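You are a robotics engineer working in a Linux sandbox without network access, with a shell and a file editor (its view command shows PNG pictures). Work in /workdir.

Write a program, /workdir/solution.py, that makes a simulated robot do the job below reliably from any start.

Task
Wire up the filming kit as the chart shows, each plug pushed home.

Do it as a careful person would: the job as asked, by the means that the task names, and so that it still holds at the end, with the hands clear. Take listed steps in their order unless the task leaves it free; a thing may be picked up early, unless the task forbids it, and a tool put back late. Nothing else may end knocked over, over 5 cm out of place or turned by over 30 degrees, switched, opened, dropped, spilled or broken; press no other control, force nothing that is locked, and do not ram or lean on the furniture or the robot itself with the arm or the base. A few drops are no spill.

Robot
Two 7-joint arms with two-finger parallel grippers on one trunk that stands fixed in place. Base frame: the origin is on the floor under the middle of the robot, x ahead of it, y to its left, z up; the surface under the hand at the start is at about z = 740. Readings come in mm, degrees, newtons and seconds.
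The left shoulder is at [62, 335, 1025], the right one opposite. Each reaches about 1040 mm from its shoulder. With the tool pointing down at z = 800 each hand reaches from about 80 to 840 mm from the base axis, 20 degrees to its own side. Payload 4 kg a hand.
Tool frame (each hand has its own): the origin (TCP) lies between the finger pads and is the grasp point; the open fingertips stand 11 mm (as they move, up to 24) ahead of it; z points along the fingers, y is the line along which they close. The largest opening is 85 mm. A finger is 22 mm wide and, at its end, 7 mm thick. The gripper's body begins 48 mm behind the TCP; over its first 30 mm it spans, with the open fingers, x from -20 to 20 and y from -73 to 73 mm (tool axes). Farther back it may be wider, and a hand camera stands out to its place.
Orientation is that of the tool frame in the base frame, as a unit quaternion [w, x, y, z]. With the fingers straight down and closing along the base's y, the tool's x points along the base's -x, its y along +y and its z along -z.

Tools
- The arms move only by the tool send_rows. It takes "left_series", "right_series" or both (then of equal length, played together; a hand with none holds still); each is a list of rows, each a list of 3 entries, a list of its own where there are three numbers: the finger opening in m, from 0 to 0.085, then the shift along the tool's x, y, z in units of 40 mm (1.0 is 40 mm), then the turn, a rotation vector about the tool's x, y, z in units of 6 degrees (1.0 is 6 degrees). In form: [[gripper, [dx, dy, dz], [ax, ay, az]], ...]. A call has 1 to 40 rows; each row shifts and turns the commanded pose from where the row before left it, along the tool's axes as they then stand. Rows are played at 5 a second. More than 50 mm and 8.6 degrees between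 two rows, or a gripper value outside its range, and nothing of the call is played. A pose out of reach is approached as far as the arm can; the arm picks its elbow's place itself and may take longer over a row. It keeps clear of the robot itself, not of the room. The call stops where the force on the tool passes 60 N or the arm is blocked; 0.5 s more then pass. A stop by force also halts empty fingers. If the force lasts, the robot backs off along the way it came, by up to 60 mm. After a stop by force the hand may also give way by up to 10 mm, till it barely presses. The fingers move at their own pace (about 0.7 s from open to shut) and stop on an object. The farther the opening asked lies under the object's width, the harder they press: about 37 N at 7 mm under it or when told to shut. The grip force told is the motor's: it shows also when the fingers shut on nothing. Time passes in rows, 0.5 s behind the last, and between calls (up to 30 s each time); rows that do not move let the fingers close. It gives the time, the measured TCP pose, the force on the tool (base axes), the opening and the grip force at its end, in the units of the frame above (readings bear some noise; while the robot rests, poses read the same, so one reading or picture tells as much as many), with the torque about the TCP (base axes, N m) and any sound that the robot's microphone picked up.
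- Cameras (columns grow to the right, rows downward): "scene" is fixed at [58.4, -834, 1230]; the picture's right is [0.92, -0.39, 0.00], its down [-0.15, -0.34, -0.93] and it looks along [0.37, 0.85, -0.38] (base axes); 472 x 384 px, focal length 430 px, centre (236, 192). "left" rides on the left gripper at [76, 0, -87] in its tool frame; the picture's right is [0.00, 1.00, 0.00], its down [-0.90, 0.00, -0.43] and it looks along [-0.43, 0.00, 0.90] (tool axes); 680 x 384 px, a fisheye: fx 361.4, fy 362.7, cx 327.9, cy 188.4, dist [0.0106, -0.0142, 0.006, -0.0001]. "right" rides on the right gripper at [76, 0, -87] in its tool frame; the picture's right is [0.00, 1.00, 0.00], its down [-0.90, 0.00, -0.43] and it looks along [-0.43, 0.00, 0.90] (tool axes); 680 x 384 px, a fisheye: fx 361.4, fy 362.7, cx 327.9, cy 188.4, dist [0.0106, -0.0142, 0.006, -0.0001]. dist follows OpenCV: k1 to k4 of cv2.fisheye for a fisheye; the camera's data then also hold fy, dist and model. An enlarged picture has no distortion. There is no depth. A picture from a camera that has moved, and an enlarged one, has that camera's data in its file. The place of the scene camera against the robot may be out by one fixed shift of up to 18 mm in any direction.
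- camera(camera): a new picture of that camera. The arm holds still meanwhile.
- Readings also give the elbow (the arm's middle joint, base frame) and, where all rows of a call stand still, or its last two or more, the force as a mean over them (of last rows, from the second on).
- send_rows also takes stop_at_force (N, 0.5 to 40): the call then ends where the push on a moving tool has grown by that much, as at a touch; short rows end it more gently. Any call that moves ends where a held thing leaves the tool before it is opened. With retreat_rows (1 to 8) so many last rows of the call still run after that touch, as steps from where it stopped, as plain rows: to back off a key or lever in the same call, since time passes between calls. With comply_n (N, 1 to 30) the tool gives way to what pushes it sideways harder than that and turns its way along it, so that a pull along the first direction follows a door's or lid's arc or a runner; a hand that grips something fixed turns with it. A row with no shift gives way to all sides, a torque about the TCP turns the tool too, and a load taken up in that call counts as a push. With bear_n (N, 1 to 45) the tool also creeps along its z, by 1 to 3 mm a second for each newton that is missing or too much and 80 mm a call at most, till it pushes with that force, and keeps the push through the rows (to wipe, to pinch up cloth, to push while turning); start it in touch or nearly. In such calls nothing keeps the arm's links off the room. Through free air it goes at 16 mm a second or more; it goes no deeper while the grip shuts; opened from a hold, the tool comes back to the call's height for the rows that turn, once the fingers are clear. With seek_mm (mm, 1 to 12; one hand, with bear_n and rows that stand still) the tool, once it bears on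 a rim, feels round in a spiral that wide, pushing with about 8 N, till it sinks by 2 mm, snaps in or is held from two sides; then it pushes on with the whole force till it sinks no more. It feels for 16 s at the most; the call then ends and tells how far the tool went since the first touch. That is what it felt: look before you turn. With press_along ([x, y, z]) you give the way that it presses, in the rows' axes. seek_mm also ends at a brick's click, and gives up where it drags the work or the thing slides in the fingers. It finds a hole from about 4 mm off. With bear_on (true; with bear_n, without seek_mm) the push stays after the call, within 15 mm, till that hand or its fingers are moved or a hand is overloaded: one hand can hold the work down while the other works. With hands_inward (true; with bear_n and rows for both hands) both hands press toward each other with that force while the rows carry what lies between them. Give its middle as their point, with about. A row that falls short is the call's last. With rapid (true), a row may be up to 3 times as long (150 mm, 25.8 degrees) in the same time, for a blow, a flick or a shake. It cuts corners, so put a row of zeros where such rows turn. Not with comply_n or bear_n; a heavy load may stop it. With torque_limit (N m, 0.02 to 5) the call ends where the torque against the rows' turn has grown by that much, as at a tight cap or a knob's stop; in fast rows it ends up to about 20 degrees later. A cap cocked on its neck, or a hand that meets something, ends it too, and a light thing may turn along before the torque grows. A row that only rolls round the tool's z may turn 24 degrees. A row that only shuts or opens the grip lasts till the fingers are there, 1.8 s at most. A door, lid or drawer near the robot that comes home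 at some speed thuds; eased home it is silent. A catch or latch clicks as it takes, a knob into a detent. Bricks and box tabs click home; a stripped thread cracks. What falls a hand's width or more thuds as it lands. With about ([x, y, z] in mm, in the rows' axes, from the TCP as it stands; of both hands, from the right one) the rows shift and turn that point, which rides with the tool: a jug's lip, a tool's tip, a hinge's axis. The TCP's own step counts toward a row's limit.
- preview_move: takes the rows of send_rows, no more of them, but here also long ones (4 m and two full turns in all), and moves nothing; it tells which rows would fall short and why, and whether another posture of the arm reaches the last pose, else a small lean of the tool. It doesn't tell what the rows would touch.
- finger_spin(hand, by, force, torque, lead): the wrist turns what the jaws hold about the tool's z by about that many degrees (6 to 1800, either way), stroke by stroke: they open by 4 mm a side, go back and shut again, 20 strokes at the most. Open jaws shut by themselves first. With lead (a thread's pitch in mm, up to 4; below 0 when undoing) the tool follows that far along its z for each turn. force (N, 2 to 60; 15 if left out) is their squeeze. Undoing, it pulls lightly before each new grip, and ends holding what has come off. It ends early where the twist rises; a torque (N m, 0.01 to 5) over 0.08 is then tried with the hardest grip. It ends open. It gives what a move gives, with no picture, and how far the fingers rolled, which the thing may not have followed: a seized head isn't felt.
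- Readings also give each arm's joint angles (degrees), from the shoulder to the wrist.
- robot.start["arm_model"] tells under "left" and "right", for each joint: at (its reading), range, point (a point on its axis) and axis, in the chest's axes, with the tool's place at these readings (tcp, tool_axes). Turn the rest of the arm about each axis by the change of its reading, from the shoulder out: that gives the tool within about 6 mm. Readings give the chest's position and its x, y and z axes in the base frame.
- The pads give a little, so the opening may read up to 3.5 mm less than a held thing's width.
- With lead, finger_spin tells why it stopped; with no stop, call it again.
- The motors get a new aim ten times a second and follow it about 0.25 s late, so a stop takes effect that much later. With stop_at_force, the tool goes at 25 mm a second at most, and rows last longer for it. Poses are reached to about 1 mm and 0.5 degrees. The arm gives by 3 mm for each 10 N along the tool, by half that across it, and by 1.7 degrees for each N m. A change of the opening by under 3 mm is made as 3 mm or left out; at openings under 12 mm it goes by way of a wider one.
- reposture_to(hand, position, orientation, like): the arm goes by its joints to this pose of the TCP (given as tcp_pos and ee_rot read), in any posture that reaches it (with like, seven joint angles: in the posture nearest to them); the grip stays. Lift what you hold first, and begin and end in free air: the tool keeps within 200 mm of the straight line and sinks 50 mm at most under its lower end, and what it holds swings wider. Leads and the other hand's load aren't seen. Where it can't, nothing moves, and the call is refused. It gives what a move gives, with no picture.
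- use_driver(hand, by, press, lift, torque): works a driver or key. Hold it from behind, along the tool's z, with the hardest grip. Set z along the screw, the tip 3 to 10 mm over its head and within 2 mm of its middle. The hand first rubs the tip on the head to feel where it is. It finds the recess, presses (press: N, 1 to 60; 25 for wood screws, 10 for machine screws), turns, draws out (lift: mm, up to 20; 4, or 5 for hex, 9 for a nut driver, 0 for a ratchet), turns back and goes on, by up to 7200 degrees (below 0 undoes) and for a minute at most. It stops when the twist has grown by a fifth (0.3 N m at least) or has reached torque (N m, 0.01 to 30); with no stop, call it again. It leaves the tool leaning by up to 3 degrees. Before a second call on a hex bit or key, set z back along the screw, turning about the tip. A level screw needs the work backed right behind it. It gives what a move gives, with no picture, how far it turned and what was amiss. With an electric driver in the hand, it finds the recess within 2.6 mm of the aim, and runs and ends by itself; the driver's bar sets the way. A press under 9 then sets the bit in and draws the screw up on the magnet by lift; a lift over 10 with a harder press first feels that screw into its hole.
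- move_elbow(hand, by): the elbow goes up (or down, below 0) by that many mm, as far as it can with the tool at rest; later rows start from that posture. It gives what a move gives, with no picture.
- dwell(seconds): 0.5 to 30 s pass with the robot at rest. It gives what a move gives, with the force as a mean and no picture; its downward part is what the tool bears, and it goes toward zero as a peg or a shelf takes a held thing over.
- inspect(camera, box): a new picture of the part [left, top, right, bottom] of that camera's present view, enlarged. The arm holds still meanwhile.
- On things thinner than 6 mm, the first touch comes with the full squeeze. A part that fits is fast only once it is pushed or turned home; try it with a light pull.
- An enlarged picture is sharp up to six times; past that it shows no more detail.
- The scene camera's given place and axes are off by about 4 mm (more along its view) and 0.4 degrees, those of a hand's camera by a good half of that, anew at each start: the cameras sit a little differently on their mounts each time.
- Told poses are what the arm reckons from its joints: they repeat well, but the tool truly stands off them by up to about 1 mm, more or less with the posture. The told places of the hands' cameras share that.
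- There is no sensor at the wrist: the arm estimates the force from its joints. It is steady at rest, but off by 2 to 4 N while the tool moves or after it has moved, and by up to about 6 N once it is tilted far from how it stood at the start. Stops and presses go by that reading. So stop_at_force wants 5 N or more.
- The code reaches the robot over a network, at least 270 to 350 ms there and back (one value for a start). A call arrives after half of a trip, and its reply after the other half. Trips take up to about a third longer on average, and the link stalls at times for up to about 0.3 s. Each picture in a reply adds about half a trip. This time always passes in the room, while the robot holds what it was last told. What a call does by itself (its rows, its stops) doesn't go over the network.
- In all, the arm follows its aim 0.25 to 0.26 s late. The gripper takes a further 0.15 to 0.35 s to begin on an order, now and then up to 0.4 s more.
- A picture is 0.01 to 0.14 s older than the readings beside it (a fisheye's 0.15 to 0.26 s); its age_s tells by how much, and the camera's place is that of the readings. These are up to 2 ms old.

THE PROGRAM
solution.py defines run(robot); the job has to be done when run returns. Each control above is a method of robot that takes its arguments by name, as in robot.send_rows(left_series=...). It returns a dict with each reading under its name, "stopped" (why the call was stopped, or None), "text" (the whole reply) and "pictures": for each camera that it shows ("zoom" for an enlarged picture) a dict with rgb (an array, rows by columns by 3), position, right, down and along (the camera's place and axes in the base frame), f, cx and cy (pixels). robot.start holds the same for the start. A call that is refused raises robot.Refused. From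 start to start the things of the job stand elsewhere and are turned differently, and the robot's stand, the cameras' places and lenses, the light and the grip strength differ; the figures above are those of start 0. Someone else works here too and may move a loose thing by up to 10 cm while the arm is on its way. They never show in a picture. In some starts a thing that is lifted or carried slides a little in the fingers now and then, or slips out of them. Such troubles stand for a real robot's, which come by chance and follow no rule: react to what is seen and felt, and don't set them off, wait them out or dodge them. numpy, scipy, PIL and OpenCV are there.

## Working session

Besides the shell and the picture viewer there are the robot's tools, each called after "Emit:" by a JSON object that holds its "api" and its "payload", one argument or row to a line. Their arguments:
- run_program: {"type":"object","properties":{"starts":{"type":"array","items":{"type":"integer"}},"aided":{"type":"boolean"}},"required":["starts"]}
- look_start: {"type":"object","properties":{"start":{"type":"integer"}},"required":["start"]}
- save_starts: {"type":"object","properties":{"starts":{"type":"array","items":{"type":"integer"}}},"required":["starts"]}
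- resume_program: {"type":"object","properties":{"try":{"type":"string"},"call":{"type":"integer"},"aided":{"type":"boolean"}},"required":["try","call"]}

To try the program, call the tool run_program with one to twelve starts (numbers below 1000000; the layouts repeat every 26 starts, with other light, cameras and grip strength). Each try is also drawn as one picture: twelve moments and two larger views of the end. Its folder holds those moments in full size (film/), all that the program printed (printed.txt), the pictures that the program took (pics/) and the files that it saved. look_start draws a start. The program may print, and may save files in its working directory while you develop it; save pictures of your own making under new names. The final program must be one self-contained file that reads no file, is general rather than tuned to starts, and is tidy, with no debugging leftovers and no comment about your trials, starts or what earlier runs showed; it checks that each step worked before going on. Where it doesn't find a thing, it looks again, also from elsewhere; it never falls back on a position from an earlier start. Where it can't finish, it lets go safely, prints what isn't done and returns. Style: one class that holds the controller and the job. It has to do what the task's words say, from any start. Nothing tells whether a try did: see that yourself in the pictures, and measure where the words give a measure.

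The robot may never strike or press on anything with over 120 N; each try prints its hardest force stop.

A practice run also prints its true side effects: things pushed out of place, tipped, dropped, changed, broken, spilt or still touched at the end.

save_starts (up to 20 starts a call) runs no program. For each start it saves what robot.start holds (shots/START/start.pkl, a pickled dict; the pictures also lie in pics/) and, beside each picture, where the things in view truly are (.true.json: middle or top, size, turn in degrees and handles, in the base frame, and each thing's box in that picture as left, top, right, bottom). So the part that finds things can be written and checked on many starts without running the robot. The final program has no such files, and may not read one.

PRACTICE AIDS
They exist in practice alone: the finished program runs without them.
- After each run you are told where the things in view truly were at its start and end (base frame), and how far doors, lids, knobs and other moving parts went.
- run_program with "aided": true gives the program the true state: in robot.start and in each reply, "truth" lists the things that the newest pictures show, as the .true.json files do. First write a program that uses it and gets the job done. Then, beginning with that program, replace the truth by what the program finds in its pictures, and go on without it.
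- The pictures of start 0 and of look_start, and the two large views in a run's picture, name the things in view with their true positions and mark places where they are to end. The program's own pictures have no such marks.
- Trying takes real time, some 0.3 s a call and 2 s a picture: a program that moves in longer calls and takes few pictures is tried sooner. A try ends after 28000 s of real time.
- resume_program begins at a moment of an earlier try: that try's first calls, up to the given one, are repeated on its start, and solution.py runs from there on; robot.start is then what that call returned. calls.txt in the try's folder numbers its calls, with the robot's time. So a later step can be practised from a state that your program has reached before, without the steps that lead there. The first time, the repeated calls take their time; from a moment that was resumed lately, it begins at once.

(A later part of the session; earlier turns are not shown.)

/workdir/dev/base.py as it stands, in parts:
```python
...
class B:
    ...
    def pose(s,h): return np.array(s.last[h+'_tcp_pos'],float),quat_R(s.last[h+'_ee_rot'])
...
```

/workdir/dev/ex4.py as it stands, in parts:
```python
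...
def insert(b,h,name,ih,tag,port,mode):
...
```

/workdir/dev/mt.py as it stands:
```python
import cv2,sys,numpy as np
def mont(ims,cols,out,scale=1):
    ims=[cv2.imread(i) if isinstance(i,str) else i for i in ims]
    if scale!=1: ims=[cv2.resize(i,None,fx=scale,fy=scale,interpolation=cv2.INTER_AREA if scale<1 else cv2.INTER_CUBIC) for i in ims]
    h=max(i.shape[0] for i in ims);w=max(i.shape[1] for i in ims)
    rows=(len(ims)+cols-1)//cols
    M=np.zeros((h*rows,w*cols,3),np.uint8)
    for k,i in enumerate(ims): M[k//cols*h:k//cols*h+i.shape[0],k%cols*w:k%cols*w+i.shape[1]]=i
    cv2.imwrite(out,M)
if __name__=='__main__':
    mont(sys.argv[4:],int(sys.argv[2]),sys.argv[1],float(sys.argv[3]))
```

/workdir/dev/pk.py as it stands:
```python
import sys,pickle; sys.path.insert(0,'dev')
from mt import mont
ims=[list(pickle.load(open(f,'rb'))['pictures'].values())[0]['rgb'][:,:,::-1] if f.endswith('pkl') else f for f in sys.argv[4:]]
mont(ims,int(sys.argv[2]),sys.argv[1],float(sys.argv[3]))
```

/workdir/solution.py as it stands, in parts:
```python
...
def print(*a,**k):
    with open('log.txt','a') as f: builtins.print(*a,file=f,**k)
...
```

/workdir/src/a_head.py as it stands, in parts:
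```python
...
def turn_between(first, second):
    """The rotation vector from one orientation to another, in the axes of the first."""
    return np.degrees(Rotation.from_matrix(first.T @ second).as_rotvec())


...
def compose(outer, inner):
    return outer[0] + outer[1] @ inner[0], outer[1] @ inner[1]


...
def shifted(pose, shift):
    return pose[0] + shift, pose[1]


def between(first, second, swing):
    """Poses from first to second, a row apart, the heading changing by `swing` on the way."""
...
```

```bash
cd /workdir; grep -v "^[0-9]*    push" runs/009_start3/log.txt | cut -c1-190 | head -70; grep "push\|STEP" runs/009_start3/log.txt | cut -c1-100 | awk 'NR<=75'
```

```text
0   reposture right
11   reposture left
30 survey True 499.9311275179979 -122.10643904048078
35 STEP z4 (-46, 'take_plug', 'yellow', array([ 439., -183.,  746.])) edge 201.0
35   take right head 53 score 0.99 RECEIVER OUT
46   port z6 [ 500.2 -450.9  788. ] [ 0.2 -2.2 -2. ]
49   close z7 [ 437.4 -183.7  746.1] [50.8  0.7 -0. ] sh 0.98 T[ 438.7 -182.6  746. ] 51 90
57   down yaw 51 open 26 cost 0 sq True [ 0.3 -0.5  0.2]  [-33.  62. -68. 131. -81. -41. -51.]
57   stereo z8 [ 438. -183.  745.] [50.9  0.3 -1.1] sh 0.94 T[ 438.7 -182.6  746. ] 51 90
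59   inhand z9 w 11.5 [-2.7  0.7 25.4] d [ 0.5  0.1 -0.1] [-0.4  0.1 -0.1] sh 0.80 [ 438.2 -182.6  744.8] T[ 437.7 -182.6  746. ] 51 90
74   inhand z10 w 11.5 [-2.9  0.6 25.6] d [ 0.3 -0.  -0.1] [ 0.3 -0.9  0. ] sh 0.92 [ 445.9 -450.9  788.3] T[ 446. -450.  790.] 0 91
102   gap RECEIVER OUT 6.33 z11 T[ 480. -450.  789.] 0 92
112 STEP z13 (2, 'take_plug', 'blue', array([455., -31., 746.])) edge 201.0
112   take right head -75 score 1.00 MONITOR VIDEO
121   close z14 [456.5 -30.3 742.2] [-77.9  -0.2  -0.6] sh 0.91 T[452.1 -28.5 746. ] -77 90
128   down yaw -33 open 64 cost 11 sq False [ 0.8  0.  -0.5]  [  27.   52.  -37.  100. -115.  -55. -133.]
128   stereo z15 [455.9 -30.  743.4] [-77.4   0.7  -2.5] sh 0.85 T[452.1 -28.5 746. ] -77 90
130   set_down w 35.5 [378.1 -96.5 767.9] 0
153 STEP z17 (6, 'take_plug', 'yellow', array([ 391., -153.,  746.])) edge 201.5
153   take right head 60 score 0.99 CAMERA MIC
163   port z19 [ 501.1 -290.8  788. ] [ 1.1 -0.5 -2. ]
167   close z20 [ 388.5 -155.4  746.6] [63.   1.  -0.1] sh 0.97 T[ 389.1 -153.8  746. ] 63 90
175   down yaw 63 open 26 cost 0 sq True [ 1.1 -0.2 -0.1]  [-28.  58. -65. 135. -80. -36. -48.]
175   stereo z21 [ 389.4 -153.8  744.3] [62.9 -0.3 -1.4] sh 0.98 T[ 389.1 -153.8  746. ] 63 90
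176   inhand z22 w 12.2 [-2.2  0.7 25.7] d [-0.1 -0.3 -0.1] [ 0.3  0.2 -0. ] sh 0.92 [ 389.6 -154.   744.2] T[ 389.1 -153.8  746. ] 63 90
187   inhand z23 w 12.2 [-2.8  1.  25.5] d [0.5 0.2 0.4] [ 0.  -0.8 -0. ] sh 0.88 [ 447.6 -290.2  788.3] T[ 446. -290.  790.] 1 90
215   gap CAMERA MIC 7.86 z24 T[ 479. -290.  789.] 0 92
225 STEP z26 (27, 'take_plug', 'red', array([ 308., -122.,  746.])) edge 201.5
225   take left head 120 score 0.99 LIGHT POWER
234   port z28 [500.4 246.4 791.5] [0.5 0.5 1.5]
242   close z29 [ 309.8 -125.3  747.8] [121.6  -1.1  -0. ] sh 1.00 T[ 309. -124.  746.] 121 90
250   down yaw 122 open 26 cost 0 sq True [ 0.1  0.  -0.5]  [  37.   81.  -75.   60. -117.  -98.  144.]
250   stereo z30 [ 309.8 -125.3  747.7] [121.6  -1.1  -0.4] sh 1.00 T[ 309. -124.  746.] 121 90
252   inhand z31 w 12.2 [-2.2  0.4 21.7] d [-0.1  0.  -0.2] [-0.5 -0.1 -0.1] sh 0.82 [ 309.8 -125.4  747.5] T[ 309. -124.  746.] 121 90
275   inhand z32 w 12.2 [-4.5 -0.3 22.1] d [ 2.3 -0.7  0.3] [-0.3 -0.4 -0.1] sh 0.90 [451.5 246.5 790.1] T[450. 245. 788.] -1 89
306   gap LIGHT POWER 0.9 z33 T[485. 245. 789.] 0 92
314 STEP z35 (20, 'take_plug', 'red', array([ 365., -155.,  746.])) edge 201.5
314   take left head -90 score 0.99 BATTERY LIGHT
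322   port z37 [500.2 116.1 792.3] [0.3 2.1 2.3]
327   close z38 [ 365.7 -150.7  746.3] [-88.9  -1.   -0.1] sh 0.99 T[ 363. -150.  746.] 91 90
334   down yaw -89 open 26 cost 0 sq True [-0.6  0.1  0.2]  [  24.   55.  -43.  100. -128.  -27.   -5.]
334   stereo z39 [ 365.8 -150.3  746.7] [-88.9  -2.2  -1. ] sh 0.62 T[ 363. -150.  746.] 91 90
336   inhand z40 w 12.2 [-1.4  2.1 23.4] d [ 0.2  1.6 -0. ] [0.9 0.3 0. ] sh 0.87 [ 367.4 -150.4  746.7] T[ 364. -150.  746.] 92 90
352   inhand z41 w 11.5 [-2.   0.3 23.3] d [ 0.6 -1.8  0.2] [-0.6 -0.1 -0. ] sh 0.87 [450.6 114.  792.2] T[448. 113. 791.] -180 88
386   gap BATTERY LIGHT 0.43 z42 T[485. 115. 790.] -180 90
394 STEP z44 (40, 'take_plug', 'blue', array([381., -97., 746.])) edge 201.5
394   take left head -75 score 1.00 CAMERA VIDEO
403   port z46 [ 499.9 -239.1  792.2] [-0.   1.8  2.2]
407   close z47 [381.6 -94.3 747.2] [-74.8   3.7   0. ] sh 0.96 T[379.1 -94.5 747. ] -75 86
415   down yaw -75 open 35 cost 0 sq True [-0.4  0.4  0. ]  [  26.   47.  -32.  110. -124.  -16.  -23.]
415   stereo z48 [381.4 -93.6 748.4] [-74.8   5.   -0.6] sh 0.93 T[379.1 -94.5 747. ] -75 86
416   inhand z49 w 20.8 [-2.4  1.8 21.6] d [0.4 1.7 0.1] [ 0.2 -0.6  0.6] sh 0.87 [383.2 -93.5 748.5] T[380.1 -94.5 747. ] -75 86
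428   inhand z50 w 21.1 [-3.1  0.3 22.3] d [ 0.9 -1.4 -0.4] [-0.3 -0.4 -0. ] sh 0.88 [ 451.7 -240.4  791.5] T[ 449.5 -241.   790. ] 0 91
459   gap CAMERA VIDEO 2.81 z51 T[ 480.5 -238.   790. ] -5 90
467 STEP z53 (27, 'take_plug', 'blue', array([ 388., -198.,  746.])) edge 201.5
467   take right head -38 score 0.99 MONITOR VIDEO
477   port z55 [ 502.2 -130.6  787.7] [ 2.3  1.  -2.3]
482   close z56 [ 390.8 -197.4  744.2] [-34.4   1.3   0.3] sh 0.93 T[ 387.4 -196.3  746. ] -34 90
490   down yaw -34 open 35 cost 0 sq True [ 0.7 -0.3  0.5]  [   1.   53.  -56.  132.  -92.  -61. -157.]
490   stereo z57 [ 390.9 -197.4  744. ] [-34.4   1.3   0.6] sh 0.91 T[ 387.4 -196.3  746. ] -34 90
492   inhand z58 w 20.8 [ 0.1  1.3 25.6] d [-0.3  1.5  0.3] [ 0.1  0.1 -0. ] sh 0.94 [ 391.5 -196.   744.3] T[ 388.4 -195.3  746. ] -34 90
500   inhand z59 w 21.1 [-0.4  0.9 26.6] d [ 0.8 -0.4 -0.7] [-0.1 -0.2 -0.1] sh 0.96 [ 453.1 -131.1  786.7] T[ 449.5 -131.   789. ] 0 91
530   gap MONITOR VIDEO 0.31 z60 T[ 484.5 -130.   790. ] 0 90
540 STEP z62 (47, 'take_plug', 'white', array([247. , 115. , 744.5])) edge 201.5
540   take right head -112 score 0.98 MONITOR POWER
550   port z64 [502.  -60.7 788.4] [ 2.   0.5 -1.6]
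558   close z65 [250.6 112.9 740.8] [-112.2    0.9    0.1] sh 0.89 T[249.3 117.4 744. ] -112 90
566   down yaw -112 open 28 cost 0 sq True [ 0.6 -0.5  0.2]  [  39.   80.  -75.   70. -118.  -96.  142.]
566   stereo z66 [251.  114.7 743.3] [-112.2    3.1   -1. ] sh 0.46 T[249.3 117.4 744. ] -112 90
568   set_down w 14.1 [312.1  28.6 768.1] 0
35 STEP z4 (-46, 'take_plug', 'yellow', array([ 439., -183.,  746.])) edge 201.0
80    push [-14.1   0.3   0.1] [ 0.1 -0.1  0. ] [-0. -1. -0.]  
82    push [-13.1  -0.3   0. ] [0.1 0.  0. ] [-3.  0.  1.]  
83    push [-11.2   0.2   0.3] [0.1 0.  0. ] [-3.  0.  0.]  
84    push [-10.1  -0.1   0.3] [0.1 0.2 0. ] [-6.  0.  1.]  
86    push [-9.6 -0.2  0.5] [-0.   0.2  0. ] [-9.  0.  2.]  
87    push [-6.5 -0.   0.5] [-0.   0.2  0. ] [-8. -0.  1.]  
88    push [-6.4 -0.1  0.4] [0.1 0.3 0. ] [-10.   0.   2.]  
90    push [-5.9  0.2 -0.4] [ 0.1  0.5 -0.1] [-12.  -0.   3.]  
91    push [-5.8  0.2 -0.9] [ 0.1  0.7 -0.2] [-16.  -0.   4.]  
92    push [-5.6  0.1 -1.1] [0.1 1.  0. ] [-19.   1.   4.]  
94    push [-5.4 -0.1 -1.2] [ 0.1  1.3 -0.1] [-22.   0.   5.]  
95    push [-5.2  0.1 -1.7] [0.1 1.6 0. ] [-25.   0.   6.]  
97    push [-4.6  0.2 -2.3] [ 0.1  1.7 -0.1] [-27.   1.   5.]  
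98    push [-3.3  0.2 -2.7] [-0.   1.9  0. ] [-28.   0.   5.]  
112 STEP z13 (2, 'take_plug', 'blue', array([455., -31., 746.])) edge 201.0
153 STEP z17 (6, 'take_plug', 'yellow', array([ 391., -153.,  746.])) edge 201.5
193    push [-14.1   0.1  -0.1] [ 0.1  0.  -0.1] [-0.  0.  0.]  
194    push [-12.9   0.2  -0.2] [-0.   0.1 -0.1] [-2. -0.  1.]  
196    push [-12.9   0.1  -0.3] [-0.   0.3 -0.1] [-6. -0.  2.]  
197    push [-9.9  0.6 -0.2] [-0.   0.3 -0.1] [-6.  0.  2.]  
198    push [-9.3  0.5 -0.3] [-0.   0.4 -0.1] [-7.  0.  3.]  
200    push [-6.7  0.7 -0.4] [-0.   0.3 -0.1] [-6. -0.  2.]  
201    push [-6.4  0.7 -0.7] [-0.1  0.5 -0. ] [-10.   1.   3.]  
203    push [-6.3  0.5 -1.3] [0.1 0.7 0. ] [-12.  -0.   4.]  
204    push [-6.2  0.6 -1.4] [ 0.1  1.1 -0.1] [-15.   0.   3.]  
205    push [-6.   0.5 -1.7] [0.1 1.2 0. ] [-19.   1.   4.]  
207    push [-5.7  0.7 -1.9] [0.1 1.4 0. ] [-21.   0.   5.]  
208    push [-5.5  0.7 -2.4] [-0.   1.7  0. ] [-25.  -0.   6.]  
210    push [-4.1  0.9 -2.8] [0.  1.8 0.1] [-26.   1.   6.]  
211    push [-3.3  0.8 -3.2] [-0.   1.9  0. ] [-27.   0.   5.]  
225 STEP z26 (27, 'take_plug', 'red', array([ 308., -122.,  746.])) edge 201.5
280    push [-10.3  -0.2   0.3] [-0.2  0.   0. ] [-0.  2. -1.]  
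282    push [-8.9 -0.6  0.6] [-0.3 -0.1 -0.1] [ 1. -0. -3.]  
283    push [-7.5 -0.5  0.3] [-0.3  0.1 -0.2] [-1. -0. -2.]  
284    push [-6.5 -0.5  0.4] [-0.2  0.3 -0.1] [-3. -1. -0.]  
286    push [-5.6 -0.4  0.5] [-0.2  0.3 -0.2] [-4. -1.  0.]  
287    push [-5.  -0.6  0.4] [-0.2  0.4 -0.2] [-6. -1.  1.]  
289    push [-4.2 -0.7  0.2] [-0.1  0.5 -0.3] [-8. -2.  2.]  
290    push [-3.7 -0.7 -0.4] [-0.1  0.6 -0.3] [-9. -1.  2.]  
291    push [-1.  -0.7 -0.4] [-0.   0.7 -0.3] [-9. -1.  1.]  
293    push [ 0.2 -0.5 -0.4] [-0.1  0.8 -0.3] [-9. -2.  2.] SNAP 
294    push [ 0.3 -0.6 -0.3] [-0.   1.  -0.3] [-14.  -1.   5.]  
296    push [ 0.3 -0.6 -0.4] [-0.   1.2 -0.3] [-16.  -2.   4.]  
297    push [ 0.4 -0.6 -0.6] [-0.   1.5 -0.4] [-19.  -2.   5.]  
298    push [ 0.4 -0.6 -0.8] [-0.   1.8 -0.4] [-22.  -3.   6.]  
300    push [ 1.3 -0.8 -1.5] [-0.   1.9 -0.4] [-25.  -3.   7.]  
301    push [ 2.9 -0.9 -2.1] [ 0.   2.  -0.6] [-27.  -3.   6.]  
314 STEP z35 (20, 'take_plug', 'red', array([ 365., -155.,  746.])) edge 201.5
358    push [-10.1   0.2  -0.5] [ 0.1  0.1 -0. ] [-1. -0.  0.]  
359    push [-7.9  0.5 -0.2] [ 0.1 -0.  -0. ] [ 0. -1.  0.]  
360    push [-7.  -0.2 -0.1] [ 0.1  0.1 -0. ] [-3.  0.  1.]  
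362    push [-6.  0. -0.] [ 0.1  0.2 -0. ] [-5.  0.  2.]  
363    push [-5.4 -0.   0. ] [0.2 0.3 0. ] [-6.  0.  2.]  
364    push [-4.3  0.   0.2] [ 0.2  0.4 -0.1] [-9.  1.  3.]  
366    push [-4.  -0.   0.1] [ 0.2  0.6 -0.2] [-11.   1.   3.]  
367    push [-3.4 -0.1 -0.3] [ 0.3  0.8 -0.2] [-14.   1.   3.]  
369    push [-2.9 -0.1 -1.2] [ 0.3  0.9 -0.2] [-16.   1.   3.]  
370    push [-2.5 -0.3 -1.8] [ 0.3  1.1 -0.3] [-18.   1.   2.]  
371    push [ 1.9  0.  -2.1] [ 0.3  1.  -0.3] [-15.  -1.   1.] SNAP 
373    push [ 2.  -0.1 -2.1] [ 0.3  1.2 -0.3] [-18.  -1.   2.]  
374    push [ 2.  -0.1 -2.1] [ 0.4  1.5 -0.2] [-21.  -0.   3.]  
376    push [ 2.  -0.1 -2.2] [ 0.5  1.7 -0.3] [-23.  -0.   4.]  
377    push [ 2.8 -0.1 -2.5] [ 0.5  1.9 -0.3] [-25.  -0.   5.]  
378    push [ 4.6 -0.2 -2.8] [ 0.5  1.9 -0.3] [-25.  -2.   6.]  
380    push [ 6.3 -0.2 -3. ] [ 0.5  1.9 -0.3] [-26.  -2.   5.]  
381    push [ 6.4 -0.2 -3. ] [ 0.6  2.1 -0.3] [-30.  -3.   7.]  
394 STEP z44 (40, 'take_plug', 'blue', array([381., -97., 746.])) edge 201.5
434    push [-8.8 -0.3 -0. ] [ 0.2 -0.1 -0.2] [-1. -1. -1.]  
436    push [-7.  -0.  -0.5] [ 0.2 -0.  -0.2] [-1. -1. -3.]  
437    push [-6.2 -0.3 -0.7] [ 0.3  0.2 -0.3] [-3.  0. -3.]  
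438    push [-5.7 -0.5 -0.7] [ 0.4  0.2 -0.3] [-5.  1. -3.]  
440    push [-5.3 -0.7 -0.7] [ 0.4  0.3 -0.3] [-7.  1. -2.]  
441    push [-5.3 -0.9 -0.6] [ 0.2  0.4 -0.1] [-9.  1. -2.]  
443    push [-4.7 -0.5 -1. ] [ 0.3  0.7 -0. ] [-12.   2.  -2.]  
```

```bash
cd /workdir; cat > dev/pp.py <<'E'
import sys,re
for f in sys.argv[1:]:
    cur=''
    for l in open(f):
        if ' push ' in l:
            n=[[float(x) for x in g.split()] for g in re.findall(r'\[([^\]]*)\]',l)]
            cur+=f" {n[0][0]:.1f}:{-n[2][0]:.0f}"+'!'*('SNAP' in l); last=n
        elif ' gap ' in l: print(cur,'| yz',last[0][1:],'F',last[2],'\n    ->',l.strip()); cur=''
E
python3 dev/pp.py runs/009_start3/log.txt | tail -4; python3 dev/pp.py runs/009_start15/log.txt; tail -8 runs/009_start3/log.txt | cut -c1-200; grep "STEP\|Setb\|set_down\|SHORT" runs/009_start15/log.txt | cut -c1-160
```

```text
 -8.8:1 -7.0:1 -6.2:3 -5.7:5 -5.3:7 -5.3:9 -4.7:12 -4.5:14 -4.1:17 -4.2:20 -4.1:22 -2.1:21 -2.1:24 -2.0:27 -2.0:28 | yz [-0.6, -0.7] F [-28.0, 11.0, 5.0] 
    -> 459   gap CAMERA VIDEO 2.81 z51 T[ 480.5 -238.   790. ] -5 90
 -8.2:-0 -7.4:1 -6.7:4 -6.2:6 -5.2:9 -5.0:12 -3.9:15 -3.8:17 -2.6:19 0.6:16! 1.2:19 1.6:19 3.0:21 4.5:23 4.5:29 | yz [0.3, -0.5] F [-29.0, -4.0, 5.0] 
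    -> 530   gap MONITOR VIDEO 0.31 z60 T[ 484.5 -130.   790. ] 0 90
 -14.1:1 -12.4:-0 -10.6:0 -10.0:3 -9.0:6 -8.3:8 -5.7:6 -5.4:10 -4.8:12 -4.7:14 -4.0:16 -3.5:19 -3.1:22 -3.1:24 -2.7:27 0.8:22 3.9:25 5.1:31 | yz [-0.0, -3.2] F [-31.0, -3.0, 2.0] 
    -> 161   gap CAMERA MIC 7.14 z15 T[529. -90. 789.] 0 92
 -14.2:1 -12.3:-1 -10.5:2 -9.0:2 -7.1:4 -6.2:5 -5.3:7 -4.4:10 -3.9:10 -1.9:11 -0.5:10! 0.7:14 0.7:18 0.8:21 0.8:24 1.9:26 3.6:27 4.7:27 | yz [0.4, -2.7] F [-27.0, 0.0, 5.0] 
    -> 280   gap RECEIVER OUT 0.86 z28 T[ 535. -250.  790.] 0 90
 -6.1:0 -5.8:3 -5.0:6 -4.6:8 -4.4:10 -3.1:13 -3.0:15 -1.0:16 0.7:18! 0.7:21 0.8:23 1.1:26 1.2:29 | yz [-0.1, -1.0] F [-29.0, -1.0, 12.0] 
    -> 352   gap BATTERY SCREEN 0.25 z37 T[534.8 255.  790. ] 0 90
 -6.0:-0 -4.9:2 -4.4:3 -4.2:6 -3.5:9 -2.6:12 -1.5:14 -1.5:16 -1.5:20 -1.4:24 -1.4:26 -1.4:30 | yz [-0.2, -0.1] F [-30.0, 1.0, 11.0] 
    -> 426   gap MONITOR POWER 2.04 z46 T[531.8 140.  791. ] 0 87
 -10.3:-0 -8.6:2 -7.7:4 -6.7:6 -5.8:8 -5.2:11 -4.8:12 -3.8:15 -1.2:14! -0.0:15 -0.0:18 0.1:22 1.2:24 2.7:25 4.6:25 5.9:27 6.2:31 | yz [0.4, -3.1] F [-31.0, -1.0, 6.0] 
    -> 553   gap LIGHT POWER 0.93 z59 T[535. 445. 789.] 0 91
 -9.9:-1 -8.4:0 -7.1:2 -6.4:5 -5.3:7 -4.8:10 -4.0:13 -1.4:12 0.2:13! 0.3:16 0.4:19 0.5:22 0.9:24 2.6:25 3.2:28 | yz [0.7, -1.8] F [-28.0, 3.0, 9.0] 
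    -> 629   gap BATTERY LIGHT 0.57 z68 T[535. 315. 790.] 0 90
594 STEP z68 (52, 'take_plug', 'white', array([291. ,  55. , 744.5])) edge 201.0
594   take right head 90 score 0.99 MONITOR POWER
598   port z68 [502.  -60.7 788.4] [ 2.   0.5 -1.6]
603   SHORT right [291.   45.5 837.6] 90 [294.2  36.  884.6] 88 [ 175.  -52.   94.  122. -112.  -51.  -26.] None [-1.2, -1.5, -0.7]
605   reposture right
622   SHORT right [291.   45.5 837.6] 90 [294.1  47.9 841.2] 90 [  11.   41.  -57.  120. -124.  -26.  -14.] None [-1.2, -1.1, 0.0]
622 Setback: the right arm did not get there.
631 Not done: no plug is home in BATTERY SCREEN, MONITOR POWER.
39 STEP z4 (-5, 'take_plug', 'blue', array([483., 128., 746.])) edge 254.0
60   set_down w 21.2 [ 370.7 -124.4  767.3] 0
90 STEP z8 (16, 'take_plug', 'yellow', array([399.,  26., 746.])) edge 253.5
169 STEP z17 (27, 'take_plug', 'yellow', array([456.,  34., 746.])) edge 253.5
187   set_down w 11.9 [429.8   0.5 768. ] 0
206 STEP z21 (33, 'take_plug', 'yellow', array([442.,  14., 746.])) edge 254.0
288 STEP z30 (44, 'take_plug', 'white', array([365. , 180. , 744.5])) edge 253.5
361 STEP z39 (37, 'take_plug', 'white', array([305. , 189. , 744.5])) edge 253.5
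435 STEP z48 (46, 'take_plug', 'red', array([318., 124., 746.])) edge 253.5
455   set_down w 11.9 [415.9 404.3 767.4] -120
487 STEP z52 (22, 'take_plug', 'red', array([417., 405., 746.])) edge 253.5
561 STEP z61 (17, 'take_plug', 'red', array([420., 120., 746.])) edge 253.5
```

```bash
cd /workdir; R=runs/009_start3; python3 dev/pk.py v/a.png 4 0.5 $R/z010.png $R/z011.png $R/z050.png $R/z051.png $R/z044.png $R/z053.png $R/z062.png $R/z066.png
```

```text
(no output)
```

View /workdir/v/a.png

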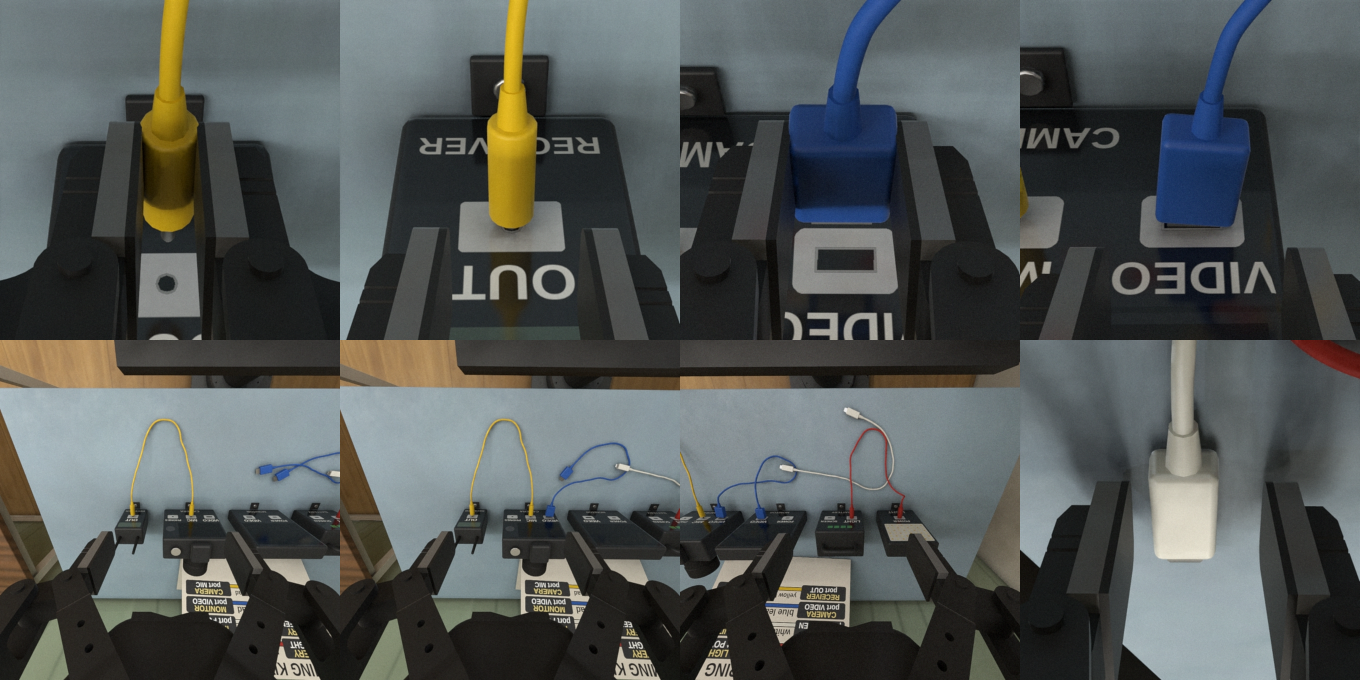

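```bash
cd /workdir; sed -n '28,42p' runs/009_start3/calls.txt | cut -c1-200; python3 - <<'E'
s=open('/workdir/src/e_plug.py').read()
i=s.index("        f0 = np.array")
s=s[:i]+'''        f0 = np.array(self.reply[hand + "_ft_force"]); t0 = np.array(self.reply[hand + "_wrist_torque"])
        rec = []
        for k in range(30):
            self.play(hand, [shifted(self.aim[hand], AHEAD * 2)] * 3)
            p = compose(self.pose(hand), held)
            f = np.array(self.reply[hand + "_ft_force"]) - f0
            rec.append(dict(aim=self.aim[hand], pose=self.pose(hand), f=f + f0, t=self.reply[hand + "_wrist_torque"], q=self.reply[hand + "_joint angles"], held=held, hand=hand, port=self.sighted[hand, port]))
            print('   push', (p[0] + p[1][:, 0] * 15 - self.sighted[hand, port]).round(1), turn_between(np.eye(3), p[1]).round(1), f.round(0), 'SNAP' * ('heard' in self.reply['text']), self.reply['stopped'] or '')
            if f[0] < -22 or self.reply['stopped']: break
        pickle.dump((rec, {k: v for k, v in self.robot.start.items() if k != 'pictures'}), open(f'push{self.npic}.pkl', 'wb'))
        self.play(hand, between(self.aim[hand], self.pose(hand), 0, 5))
'''
open('/workdir/src/e_plug.py','w').write(s)
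E
echo 'MOST_STEPS=3' > dev/opt.py; ./build.sh dev/dbg.py dev/opt.py
```

```text
28 78.8 s send_rows
29 80.1 s send_rows
30 81.5 s send_rows
31 82.9 s send_rows
32 84.3 s send_rows
33 85.7 s send_rows
34 87.0 s send_rows
35 88.4 s send_rows
36 89.8 s send_rows
37 91.2 s send_rows
38 92.5 s send_rows
39 93.9 s send_rows
40 95.3 s send_rows
41 96.7 s send_rows
42 98.1 s send_rows
1050 lines
```

Emit:
{"api": "run_program", "payload": {
  "starts": [2,7,11,17,25,4],
  "aided": true
}}

```text
start 2: the program ran to its end; ended at 181 s after 78 calls; force stops 0; side effects: none; picture: runs/010_start2/film.png
truly, at the start (base frame, mm): red lead middle [518.0, -379.0, 743.0]; red plug middle [492.0, -243.0, 746.0], turned -2.0 degrees; red plug middle [553.0, -245.0, 746.0], turned -2.0 degrees; white lead middle [419.0, 167.0, 743.0]; white plug middle [400.0, 63.0, 744.0], turned 147.0 degrees; white plug middle [450.0, 30.0, 744.0], turned 147.0 degrees; blue lead middle [534.0, 243.0, 743.0]; blue plug middle [451.0, 142.0, 746.0], turned 142.0 degrees; blue plug middle [498.0, 105.0, 746.0], turned 142.0 degrees; yellow lead middle [512.0, -155.0, 744.0]; yellow plug middle [463.0, -39.0, 746.0], turned 10.0 degrees; yellow plug middle [522.0, -28.0, 746.0], turned 10.0 degrees
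truly, at the end (base frame, mm): red lead middle [530.0, -378.0, 743.0]; red plug middle [492.0, -243.0, 746.0], turned -2.0 degrees; red plug middle [549.0, -246.0, 746.0], turned 17.0 degrees; white lead middle [419.0, 167.0, 743.0]; white plug middle [400.0, 63.0, 744.0], turned 147.0 degrees; white plug middle [450.0, 30.0, 744.0], turned 147.0 degrees; blue lead middle [534.0, 243.0, 743.0]; blue plug middle [451.0, 142.0, 746.0], turned 142.0 degrees; blue plug middle [498.0, 105.0, 746.0], turned 142.0 degrees; yellow lead middle [416.0, -146.0, 755.0]; yellow plug middle [581.0, -190.0, 789.0], turned -90.0 degrees; yellow plug middle [466.0, -157.0, 746.0], turned -94.0 degrees
0.  789.] 0 92
181 Not done: no plug is home in RECEIVER OUT, LIGHT POWER, BATTERY LIGHT, MONITOR VIDEO, CAMERA VIDEO, BATTERY SCREEN, MONITOR POWER.

start 7: the program ran to its end; ended at 244 s after 106 calls; force stops 0; side effects: none; picture: runs/010_start7/film.png
truly, at the start (base frame, mm): red lead middle [312.0, -125.0, 743.0]; red plug middle [262.0, 4.0, 746.0], turned 9.0 degrees; red plug middle [322.0, 13.0, 746.0], turned 9.0 degrees; white lead middle [234.0, 215.0, 743.0]; white plug middle [249.0, 79.0, 744.0], turned -161.0 degrees; white plug middle [306.0, 99.0, 744.0], turned -161.0 degrees; blue lead middle [395.0, 233.0, 743.0]; blue plug middle [361.0, 99.0, 746.0], turned 179.0 degrees; blue plug middle [421.0, 97.0, 746.0], turned 179.0 degrees; yellow lead middle [435.0, -320.0, 743.0]; yellow plug middle [386.0, -188.0, 746.0], turned 9.0 degrees; yellow plug middle [446.0, -179.0, 746.0], turned 9.0 degrees; wiring chart middle [779.0, 33.0, 873.0], turned -88.0 degrees
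truly, at the end (base frame, mm): red lead middle [310.0, -126.0, 743.0]; red plug middle [262.0, 4.0, 746.0], turned 9.0 degrees; red plug middle [321.0, 11.0, 746.0], turned 1.0 degrees; white lead middle [234.0, 215.0, 743.0]; white plug middle [249.0, 79.0, 744.0], turned -161.0 degrees; white plug middle [306.0, 99.0, 744.0], turned -161.0 degrees; blue lead middle [367.0, -36.0, 763.0]; blue plug middle [480.0, -138.0, 790.0], turned -94.0 degrees; blue plug middle [484.0, -30.0, 790.0], turned -91.0 degrees; yellow lead middle [420.0, -40.0, 763.0]; yellow plug middle [339.0, -85.0, 746.0], turned 28.0 degrees; yellow plug middle [305.0, 5.0, 746.0], turned 164.0 degrees
5 T[ 480.5 -138.   790. ] -4 89
244 Not done: no plug is home in CAMERA MIC, RECEIVER OUT, LIGHT POWER, BATTERY LIGHT, BATTERY SCREEN, MONITOR POWER.

start 11: the program ran to its end; ended at 0 s after 1 calls; force stops 0; side effects: none; picture: runs/010_start11/film.png
truly, at the start (base frame, mm): red lead middle [337.0, -201.0, 743.0]; red plug middle [331.0, -63.0, 746.0], turned -10.0 degrees; red plug middle [391.0, -73.0, 746.0], turned -10.0 degrees; white lead middle [405.0, 156.0, 743.0]; white plug middle [346.0, 32.0, 744.0], turned 167.0 degrees; white plug middle [405.0, 19.0, 744.0], turned 167.0 degrees; blue lead middle [542.0, 221.0, 743.0]; blue plug middle [466.0, 106.0, 746.0], turned 159.0 degrees; blue plug middle [522.0, 85.0, 746.0], turned 159.0 degrees; yellow lead middle [525.0, -199.0, 743.0]; yellow plug middle [531.0, -59.0, 746.0], turned -15.0 degrees; yellow plug middle [589.0, -74.0, 746.0], turned -15.0 degrees
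truly, at the end (base frame, mm): red lead middle [337.0, -201.0, 743.0]; red plug middle [331.0, -63.0, 746.0], turned -10.0 degrees; red plug middle [391.0, -73.0, 746.0], turned -10.0 degrees; white lead middle [405.0, 156.0, 743.0]; white plug middle [346.0, 32.0, 744.0], turned 167.0 degrees; white plug middle [405.0, 19.0, 744.0], turned 167.0 degrees; blue lead middle [542.0, 221.0, 743.0]; blue plug middle [466.0, 106.0, 746.0], turned 159.0 degrees; blue plug middle [522.0, 85.0, 746.0], turned 159.0 degrees; yellow lead middle [525.0, -199.0, 743.0]; yellow plug middle [531.0, -59.0, 746.0], turned -15.0 degrees; yellow plug middle [589.0, -74.0, 746.0], turned -15.0 degrees
~~~~~~~~~~~^^
Refused: it found no way there; nothing moved

start 17: the program ran to its end; ended at 0 s after 1 calls; force stops 0; side effects: none; picture: runs/010_start17/film.png
truly, at the start (base frame, mm): red lead middle [343.0, -66.0, 743.0]; red plug middle [320.0, 71.0, 746.0], turned -3.0 degrees; red plug middle [380.0, 68.0, 746.0], turned -3.0 degrees; white lead middle [333.0, 276.0, 743.0]; white plug middle [307.0, 141.0, 744.0], turned -178.0 degrees; white plug middle [367.0, 143.0, 744.0], turned -178.0 degrees; blue lead middle [497.0, 332.0, 743.0]; blue plug middle [474.0, 201.0, 746.0], turned 175.0 degrees; blue plug middle [534.0, 195.0, 746.0], turned 175.0 degrees; yellow lead middle [483.0, -109.0, 743.0]; yellow plug middle [451.0, 27.0, 746.0], turned 1.0 degrees; yellow plug middle [511.0, 28.0, 746.0], turned 1.0 degrees
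truly, at the end (base frame, mm): red lead middle [343.0, -66.0, 743.0]; red plug middle [320.0, 71.0, 746.0], turned -3.0 degrees; red plug middle [380.0, 68.0, 746.0], turned -3.0 degrees; white lead middle [333.0, 276.0, 743.0]; white plug middle [307.0, 141.0, 744.0], turned -178.0 degrees; white plug middle [367.0, 143.0, 744.0], turned -178.0 degrees; blue lead middle [497.0, 332.0, 743.0]; blue plug middle [474.0, 201.0, 746.0], turned 175.0 degrees; blue plug middle [534.0, 195.0, 746.0], turned 175.0 degrees; yellow lead middle [483.0, -109.0, 743.0]; yellow plug middle [451.0, 27.0, 746.0], turned 1.0 degrees; yellow plug middle [511.0, 28.0, 746.0], turned 1.0 degrees
~~~~~~~~~~~^^
Refused: it found no way there; nothing moved

start 25: the program ran to its end; ended at 220 s after 100 calls; force stops 0; side effects: none; picture: runs/010_start25/film.png
truly, at the start (base frame, mm): red lead middle [507.0, -265.0, 747.0]; red plug middle [471.0, -134.0, 746.0], turned 4.0 degrees; red plug middle [532.0, -130.0, 746.0], turned 4.0 degrees; white lead middle [484.0, 96.0, 743.0]; white plug middle [390.0, -4.0, 744.0], turned 153.0 degrees; white plug middle [443.0, -33.0, 744.0], turned 150.0 degrees; blue lead middle [510.0, 146.0, 745.0]; blue plug middle [508.0, 5.0, 746.0], turned -165.0 degrees; blue plug middle [569.0, 23.0, 746.0], turned -170.0 degrees; yellow lead middle [450.0, -333.0, 743.0]; yellow plug middle [500.0, -202.0, 746.0], turned -33.0 degrees; yellow plug middle [550.0, -235.0, 746.0], turned -33.0 degrees
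truly, at the end (base frame, mm): red lead middle [444.0, -353.0, 748.0]; red plug middle [452.0, -224.0, 746.0], turned -6.0 degrees; red plug middle [548.0, -276.0, 746.0], turned -71.0 degrees; white lead middle [484.0, 96.0, 743.0]; white plug middle [390.0, -4.0, 744.0], turned 153.0 degrees; white plug middle [443.0, -33.0, 744.0], turned 150.0 degrees; blue lead middle [552.0, -3.0, 756.0]; blue plug middle [457.0, -54.0, 747.0], turned 173.0 degrees; blue plug middle [630.0, -130.0, 791.0], turned -89.0 degrees; yellow lead middle [519.0, -356.0, 760.0]; yellow plug middle [632.0, -291.0, 790.0], turned -89.0 degrees; yellow plug middle [564.0, -313.0, 752.0], turned -69.0 degrees
11.5 [ 509.  -396.8  769.7] 0
220 Not done: no plug is home in RECEIVER OUT, LIGHT POWER, BATTERY LIGHT, CAMERA VIDEO, BATTERY SCREEN, MONITOR POWER.

start 4: the program ran to its end; ended at 196 s after 81 calls; force stops 0; side effects: none; picture: runs/010_start4/film.png
truly, at the start (base frame, mm): red lead middle [227.0, -324.0, 743.0]; red plug middle [237.0, -186.0, 746.0], turned -17.0 degrees; red plug middle [295.0, -203.0, 746.0], turned -17.0 degrees; white lead middle [357.0, 116.0, 743.0]; white plug middle [322.0, -17.0, 744.0], turned 178.0 degrees; white plug middle [382.0, -19.0, 744.0], turned 178.0 degrees; blue lead middle [461.0, 173.0, 744.0]; blue plug middle [406.0, 61.0, 746.0], turned 149.0 degrees; blue plug middle [457.0, 30.0, 746.0], turned 149.0 degrees; yellow lead middle [434.0, -315.0, 743.0]; yellow plug middle [365.0, -200.0, 746.0], turned 28.0 degrees; yellow plug middle [418.0, -171.0, 746.0], turned 28.0 degrees; wiring chart middle [706.0, -120.0, 873.0], turned -72.0 degrees
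truly, at the end (base frame, mm): red lead middle [227.0, -324.0, 743.0]; red plug middle [237.0, -186.0, 746.0], turned -17.0 degrees; red plug middle [295.0, -203.0, 746.0], turned -17.0 degrees; white lead middle [342.0, 114.0, 743.0]; white plug middle [324.0, -17.0, 744.0], turned 177.0 degrees; white plug middle [380.0, -20.0, 744.0], turned -168.0 degrees; blue lead middle [379.0, 81.0, 746.0]; blue plug middle [385.0, 26.0, 746.0], turned -177.0 degrees; blue plug middle [331.0, -71.0, 748.0], turned -142.0 degrees; yellow lead middle [367.0, -278.0, 753.0]; yellow plug middle [487.0, -240.0, 790.0], turned -90.0 degrees; yellow plug middle [422.0, -169.0, 746.0], turned 1.0 degrees
0.  790.] 0 90
196 Not done: no plug is home in RECEIVER OUT, LIGHT POWER, BATTERY LIGHT, MONITOR VIDEO, CAMERA VIDEO, BATTERY SCREEN, MONITOR POWER.
```

```bash
cd /workdir; python3 dev/pp.py runs/010_start*/log.txt | cut -c1-230; cat > dev/t8.py <<'E'
import pickle,glob,sys,numpy as np
sys.path.insert(0,'dev'); from kin import Arm
from scipy.spatial.transform import Rotation as Rot
np.set_printoptions(precision=3,suppress=True,linewidth=200)
A=[];b=[];TT=[]
for f in sorted(glob.glob('runs/010_start*/push*.pkl')):
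    rec,start=pickle.load(open(f,'rb')); arm=Arm(start,rec[0]['hand'])
    D=[];W=[];M=[]
    for r in rec:
        p,R,P,X=arm.fk(r['q']); J=np.vstack([np.cross(X,p-P).T/1000,X.T])
        w=np.r_[r['f'],r['t']]; d=np.r_[(r['pose'][0]-r['aim'][0])/1000,Rot.from_matrix(r['pose'][1]@r['aim'][1].T).as_rotvec()]
        tau=J.T@w; z=R[:,2]
        cols=[J[:,:4]@tau[:4],J[:,4:]@tau[4:],np.r_[z*(z@w[:3]),0,0,0]/1000,np.r_[w[:3]-z*(z@w[:3]),0,0,0]/1000,np.r_[0,0,0,w[3:]]]
        D.append(d*[1000,1000,1000,300,300,300]);M.append(np.array(cols).T*np.array([1000,1000,1000,300,300,300])[:,None]);W.append(w)
    D=np.array(D);M=np.array(M);W=np.array(W); k=slice(2,None)
    A.append((M[k]-M[k].mean(0)).reshape(-1,5));b.append((D[k]-D[k].mean(0)).ravel())
    lev=rec[-1]['port']-rec[-1]['pose'][0]
    print(f[5:],np.round(rec[0]['q']),'W0',W[0].round(2),'Wend',W[-1].round(2),'Tport',(W[-1,3:]-W[0,3:]-np.cross(lev/1000,W[-1,:3]-W[0,:3])).round(2),(D[-1]).round(1))
A=np.vstack(A);b=np.concatenate(b); x=np.linalg.lstsq(A,b,rcond=None)[0]; print(x,1/x[:2],(A@x-b).reshape(-1,6).std(0),b.reshape(-1,6).std(0))
E
python3 dev/t8.py
```

```text
 -14.1:1 -13.9:5 -13.9:9 -10.5:8 -10.1:9 -7.4:8 -7.0:11 -6.7:16 -6.6:18 -6.4:21 -6.1:23 | yz [-0.0, -1.7] F [-23.0, -1.0, 6.0] 
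    -> 173   gap CAMERA MIC 7.65 z19 T[ 579. -190.  789.] 0 92
 -8.8:0 -7.6:2 -6.4:4 -6.0:7 -5.2:9 -5.0:14 -3.9:14 -2.8:18 -2.9:21 -2.8:24 | yz [-0.0, -0.1] F [-24.0, -4.0, 6.0] 
    -> 100   gap MONITOR VIDEO 3.83 z11 T[ 630.5 -130.   791. ] 1 88
 -13.8:1 -12.1:3 -11.2:5 -10.6:6 -10.0:8 -7.3:8 -6.6:11 -6.1:14 -5.7:15 -5.3:18 -5.1:22 -4.6:25 | yz [0.3, -2.7] F [-25.0, 2.0, 1.0] 
    -> 169   gap CAMERA MIC 6.7 z20 T[ 630. -290.  789.] 0 92
 -14.1:-0 -12.0:1 -10.9:2 -8.3:3 -7.4:5 -5.6:4 -4.5:6 -3.9:8 -3.1:11 -2.5:12 -0.3:13 1.3:13! 1.7:16 1.7:19 1.7:22 | yz [0.9, -1.8] F [-22.0, 0.0, 7.0] 
    -> 188   gap CAMERA MIC 0.05 z19 T[ 485. -240.  790.] 0 90
 -8.7:-0 -7.0:3 -6.0:5 -5.3:6 -4.7:8 -3.7:10 -3.2:13 -2.7:15 -2.0:17 -1.9:20 2.0:17! 1.9:20 1.9:24 | yz [-0.4, -0.4] F [-24.0, 4.0, 4.0] 
    -> 102   gap MONITOR VIDEO -0.1 z11 T[484.5 -30.  791. ] 0 88
 -8.7:-0 -7.1:1 -6.6:4 -5.7:6 -5.3:8 -5.1:11 -5.0:13 -5.0:15 -5.0:18 -2.7:18 -2.7:21 -2.6:24 | yz [-0.0, 0.0] F [-24.0, 7.0, 6.0] 
    -> 235   gap CAMERA VIDEO 4.06 z25 T[ 480.5 -138.   790. ] -4 89
010_start2/push18.pkl [ -17.   51.  -56.  109. -102.  -45.  -83.] W0 [-3.3  -1.2   1.6   0.31 -0.04  0.16] Wend [-24.7   -2.9    7.7    0.22   0.16  -0.05] Tport [-0.08 -0.04 -0.24] [-11.6   0.3  -0.6  -0.4   7.5   1.3]
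010_start25/push10.pkl [  -4.   52.  -47.   96. -107.  -46.  -79.] W0 [-1.1  -0.4  -0.4   0.09 -0.12  0.12] Wend [-24.4   -3.6    5.4   -0.07   0.22  -0.11] Tport [-0.1  -0.05 -0.2 ] [-11.3  -0.    0.5  -0.7   6.2   0.8]
010_start25/push19.pkl [ -24.   50.  -50.  101. -110.  -45.  -63.] W0 [-1.5  -0.2   0.1   0.05 -0.23  0.03] Wend [-25.6    0.4    0.7    0.16   0.07   0.13] Tport [ 0.1  -0.23  0.06] [-11.9   0.4  -2.1  -0.6  10.    1.3]
010_start4/push18.pkl [ -19.   36.  -44.  131.  -90.  -27. -100.] W0 [ 0.8   1.7  -1.6  -0.3   0.06 -0.03] Wend [-21.7    0.7    4.9   -0.36   0.28  -0.13] Tport [-0.04 -0.15 -0.09] [-11.7   0.5  -1.4  -0.4   7.9   2. ]
010_start7/push10.pkl [  36.   42.  -21.  101. -127.  -37.  -94.] W0 [ 2.8   0.9  -2.   -0.33  0.29 -0.03] Wend [-20.9    4.8    2.5   -0.16   0.2    0.3 ] Tport [ 0.07 -0.54  0.21] [-12.9  -0.8   0.2   2.    4.7  -1.5]
010_start7/push24.pkl [  41.   53.  -32.   80. -124.  -55.  -95.] W0 [ 2.3   1.3  -2.8  -0.41  0.11  0.1 ] Wend [-21.9    9.6    3.4   -0.37   0.44   0.07] Tport [-0.17 -0.08 -0.31] [-15.2   0.2   0.2   2.9   7.1  -0.7]
[0.001 0.002 0.318 0.05  0.008] [807.213 413.003] [0.376 0.489 0.509 0.466 0.397 0.415] [3.55  0.185 0.49  0.65  2.086 0.516]
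```

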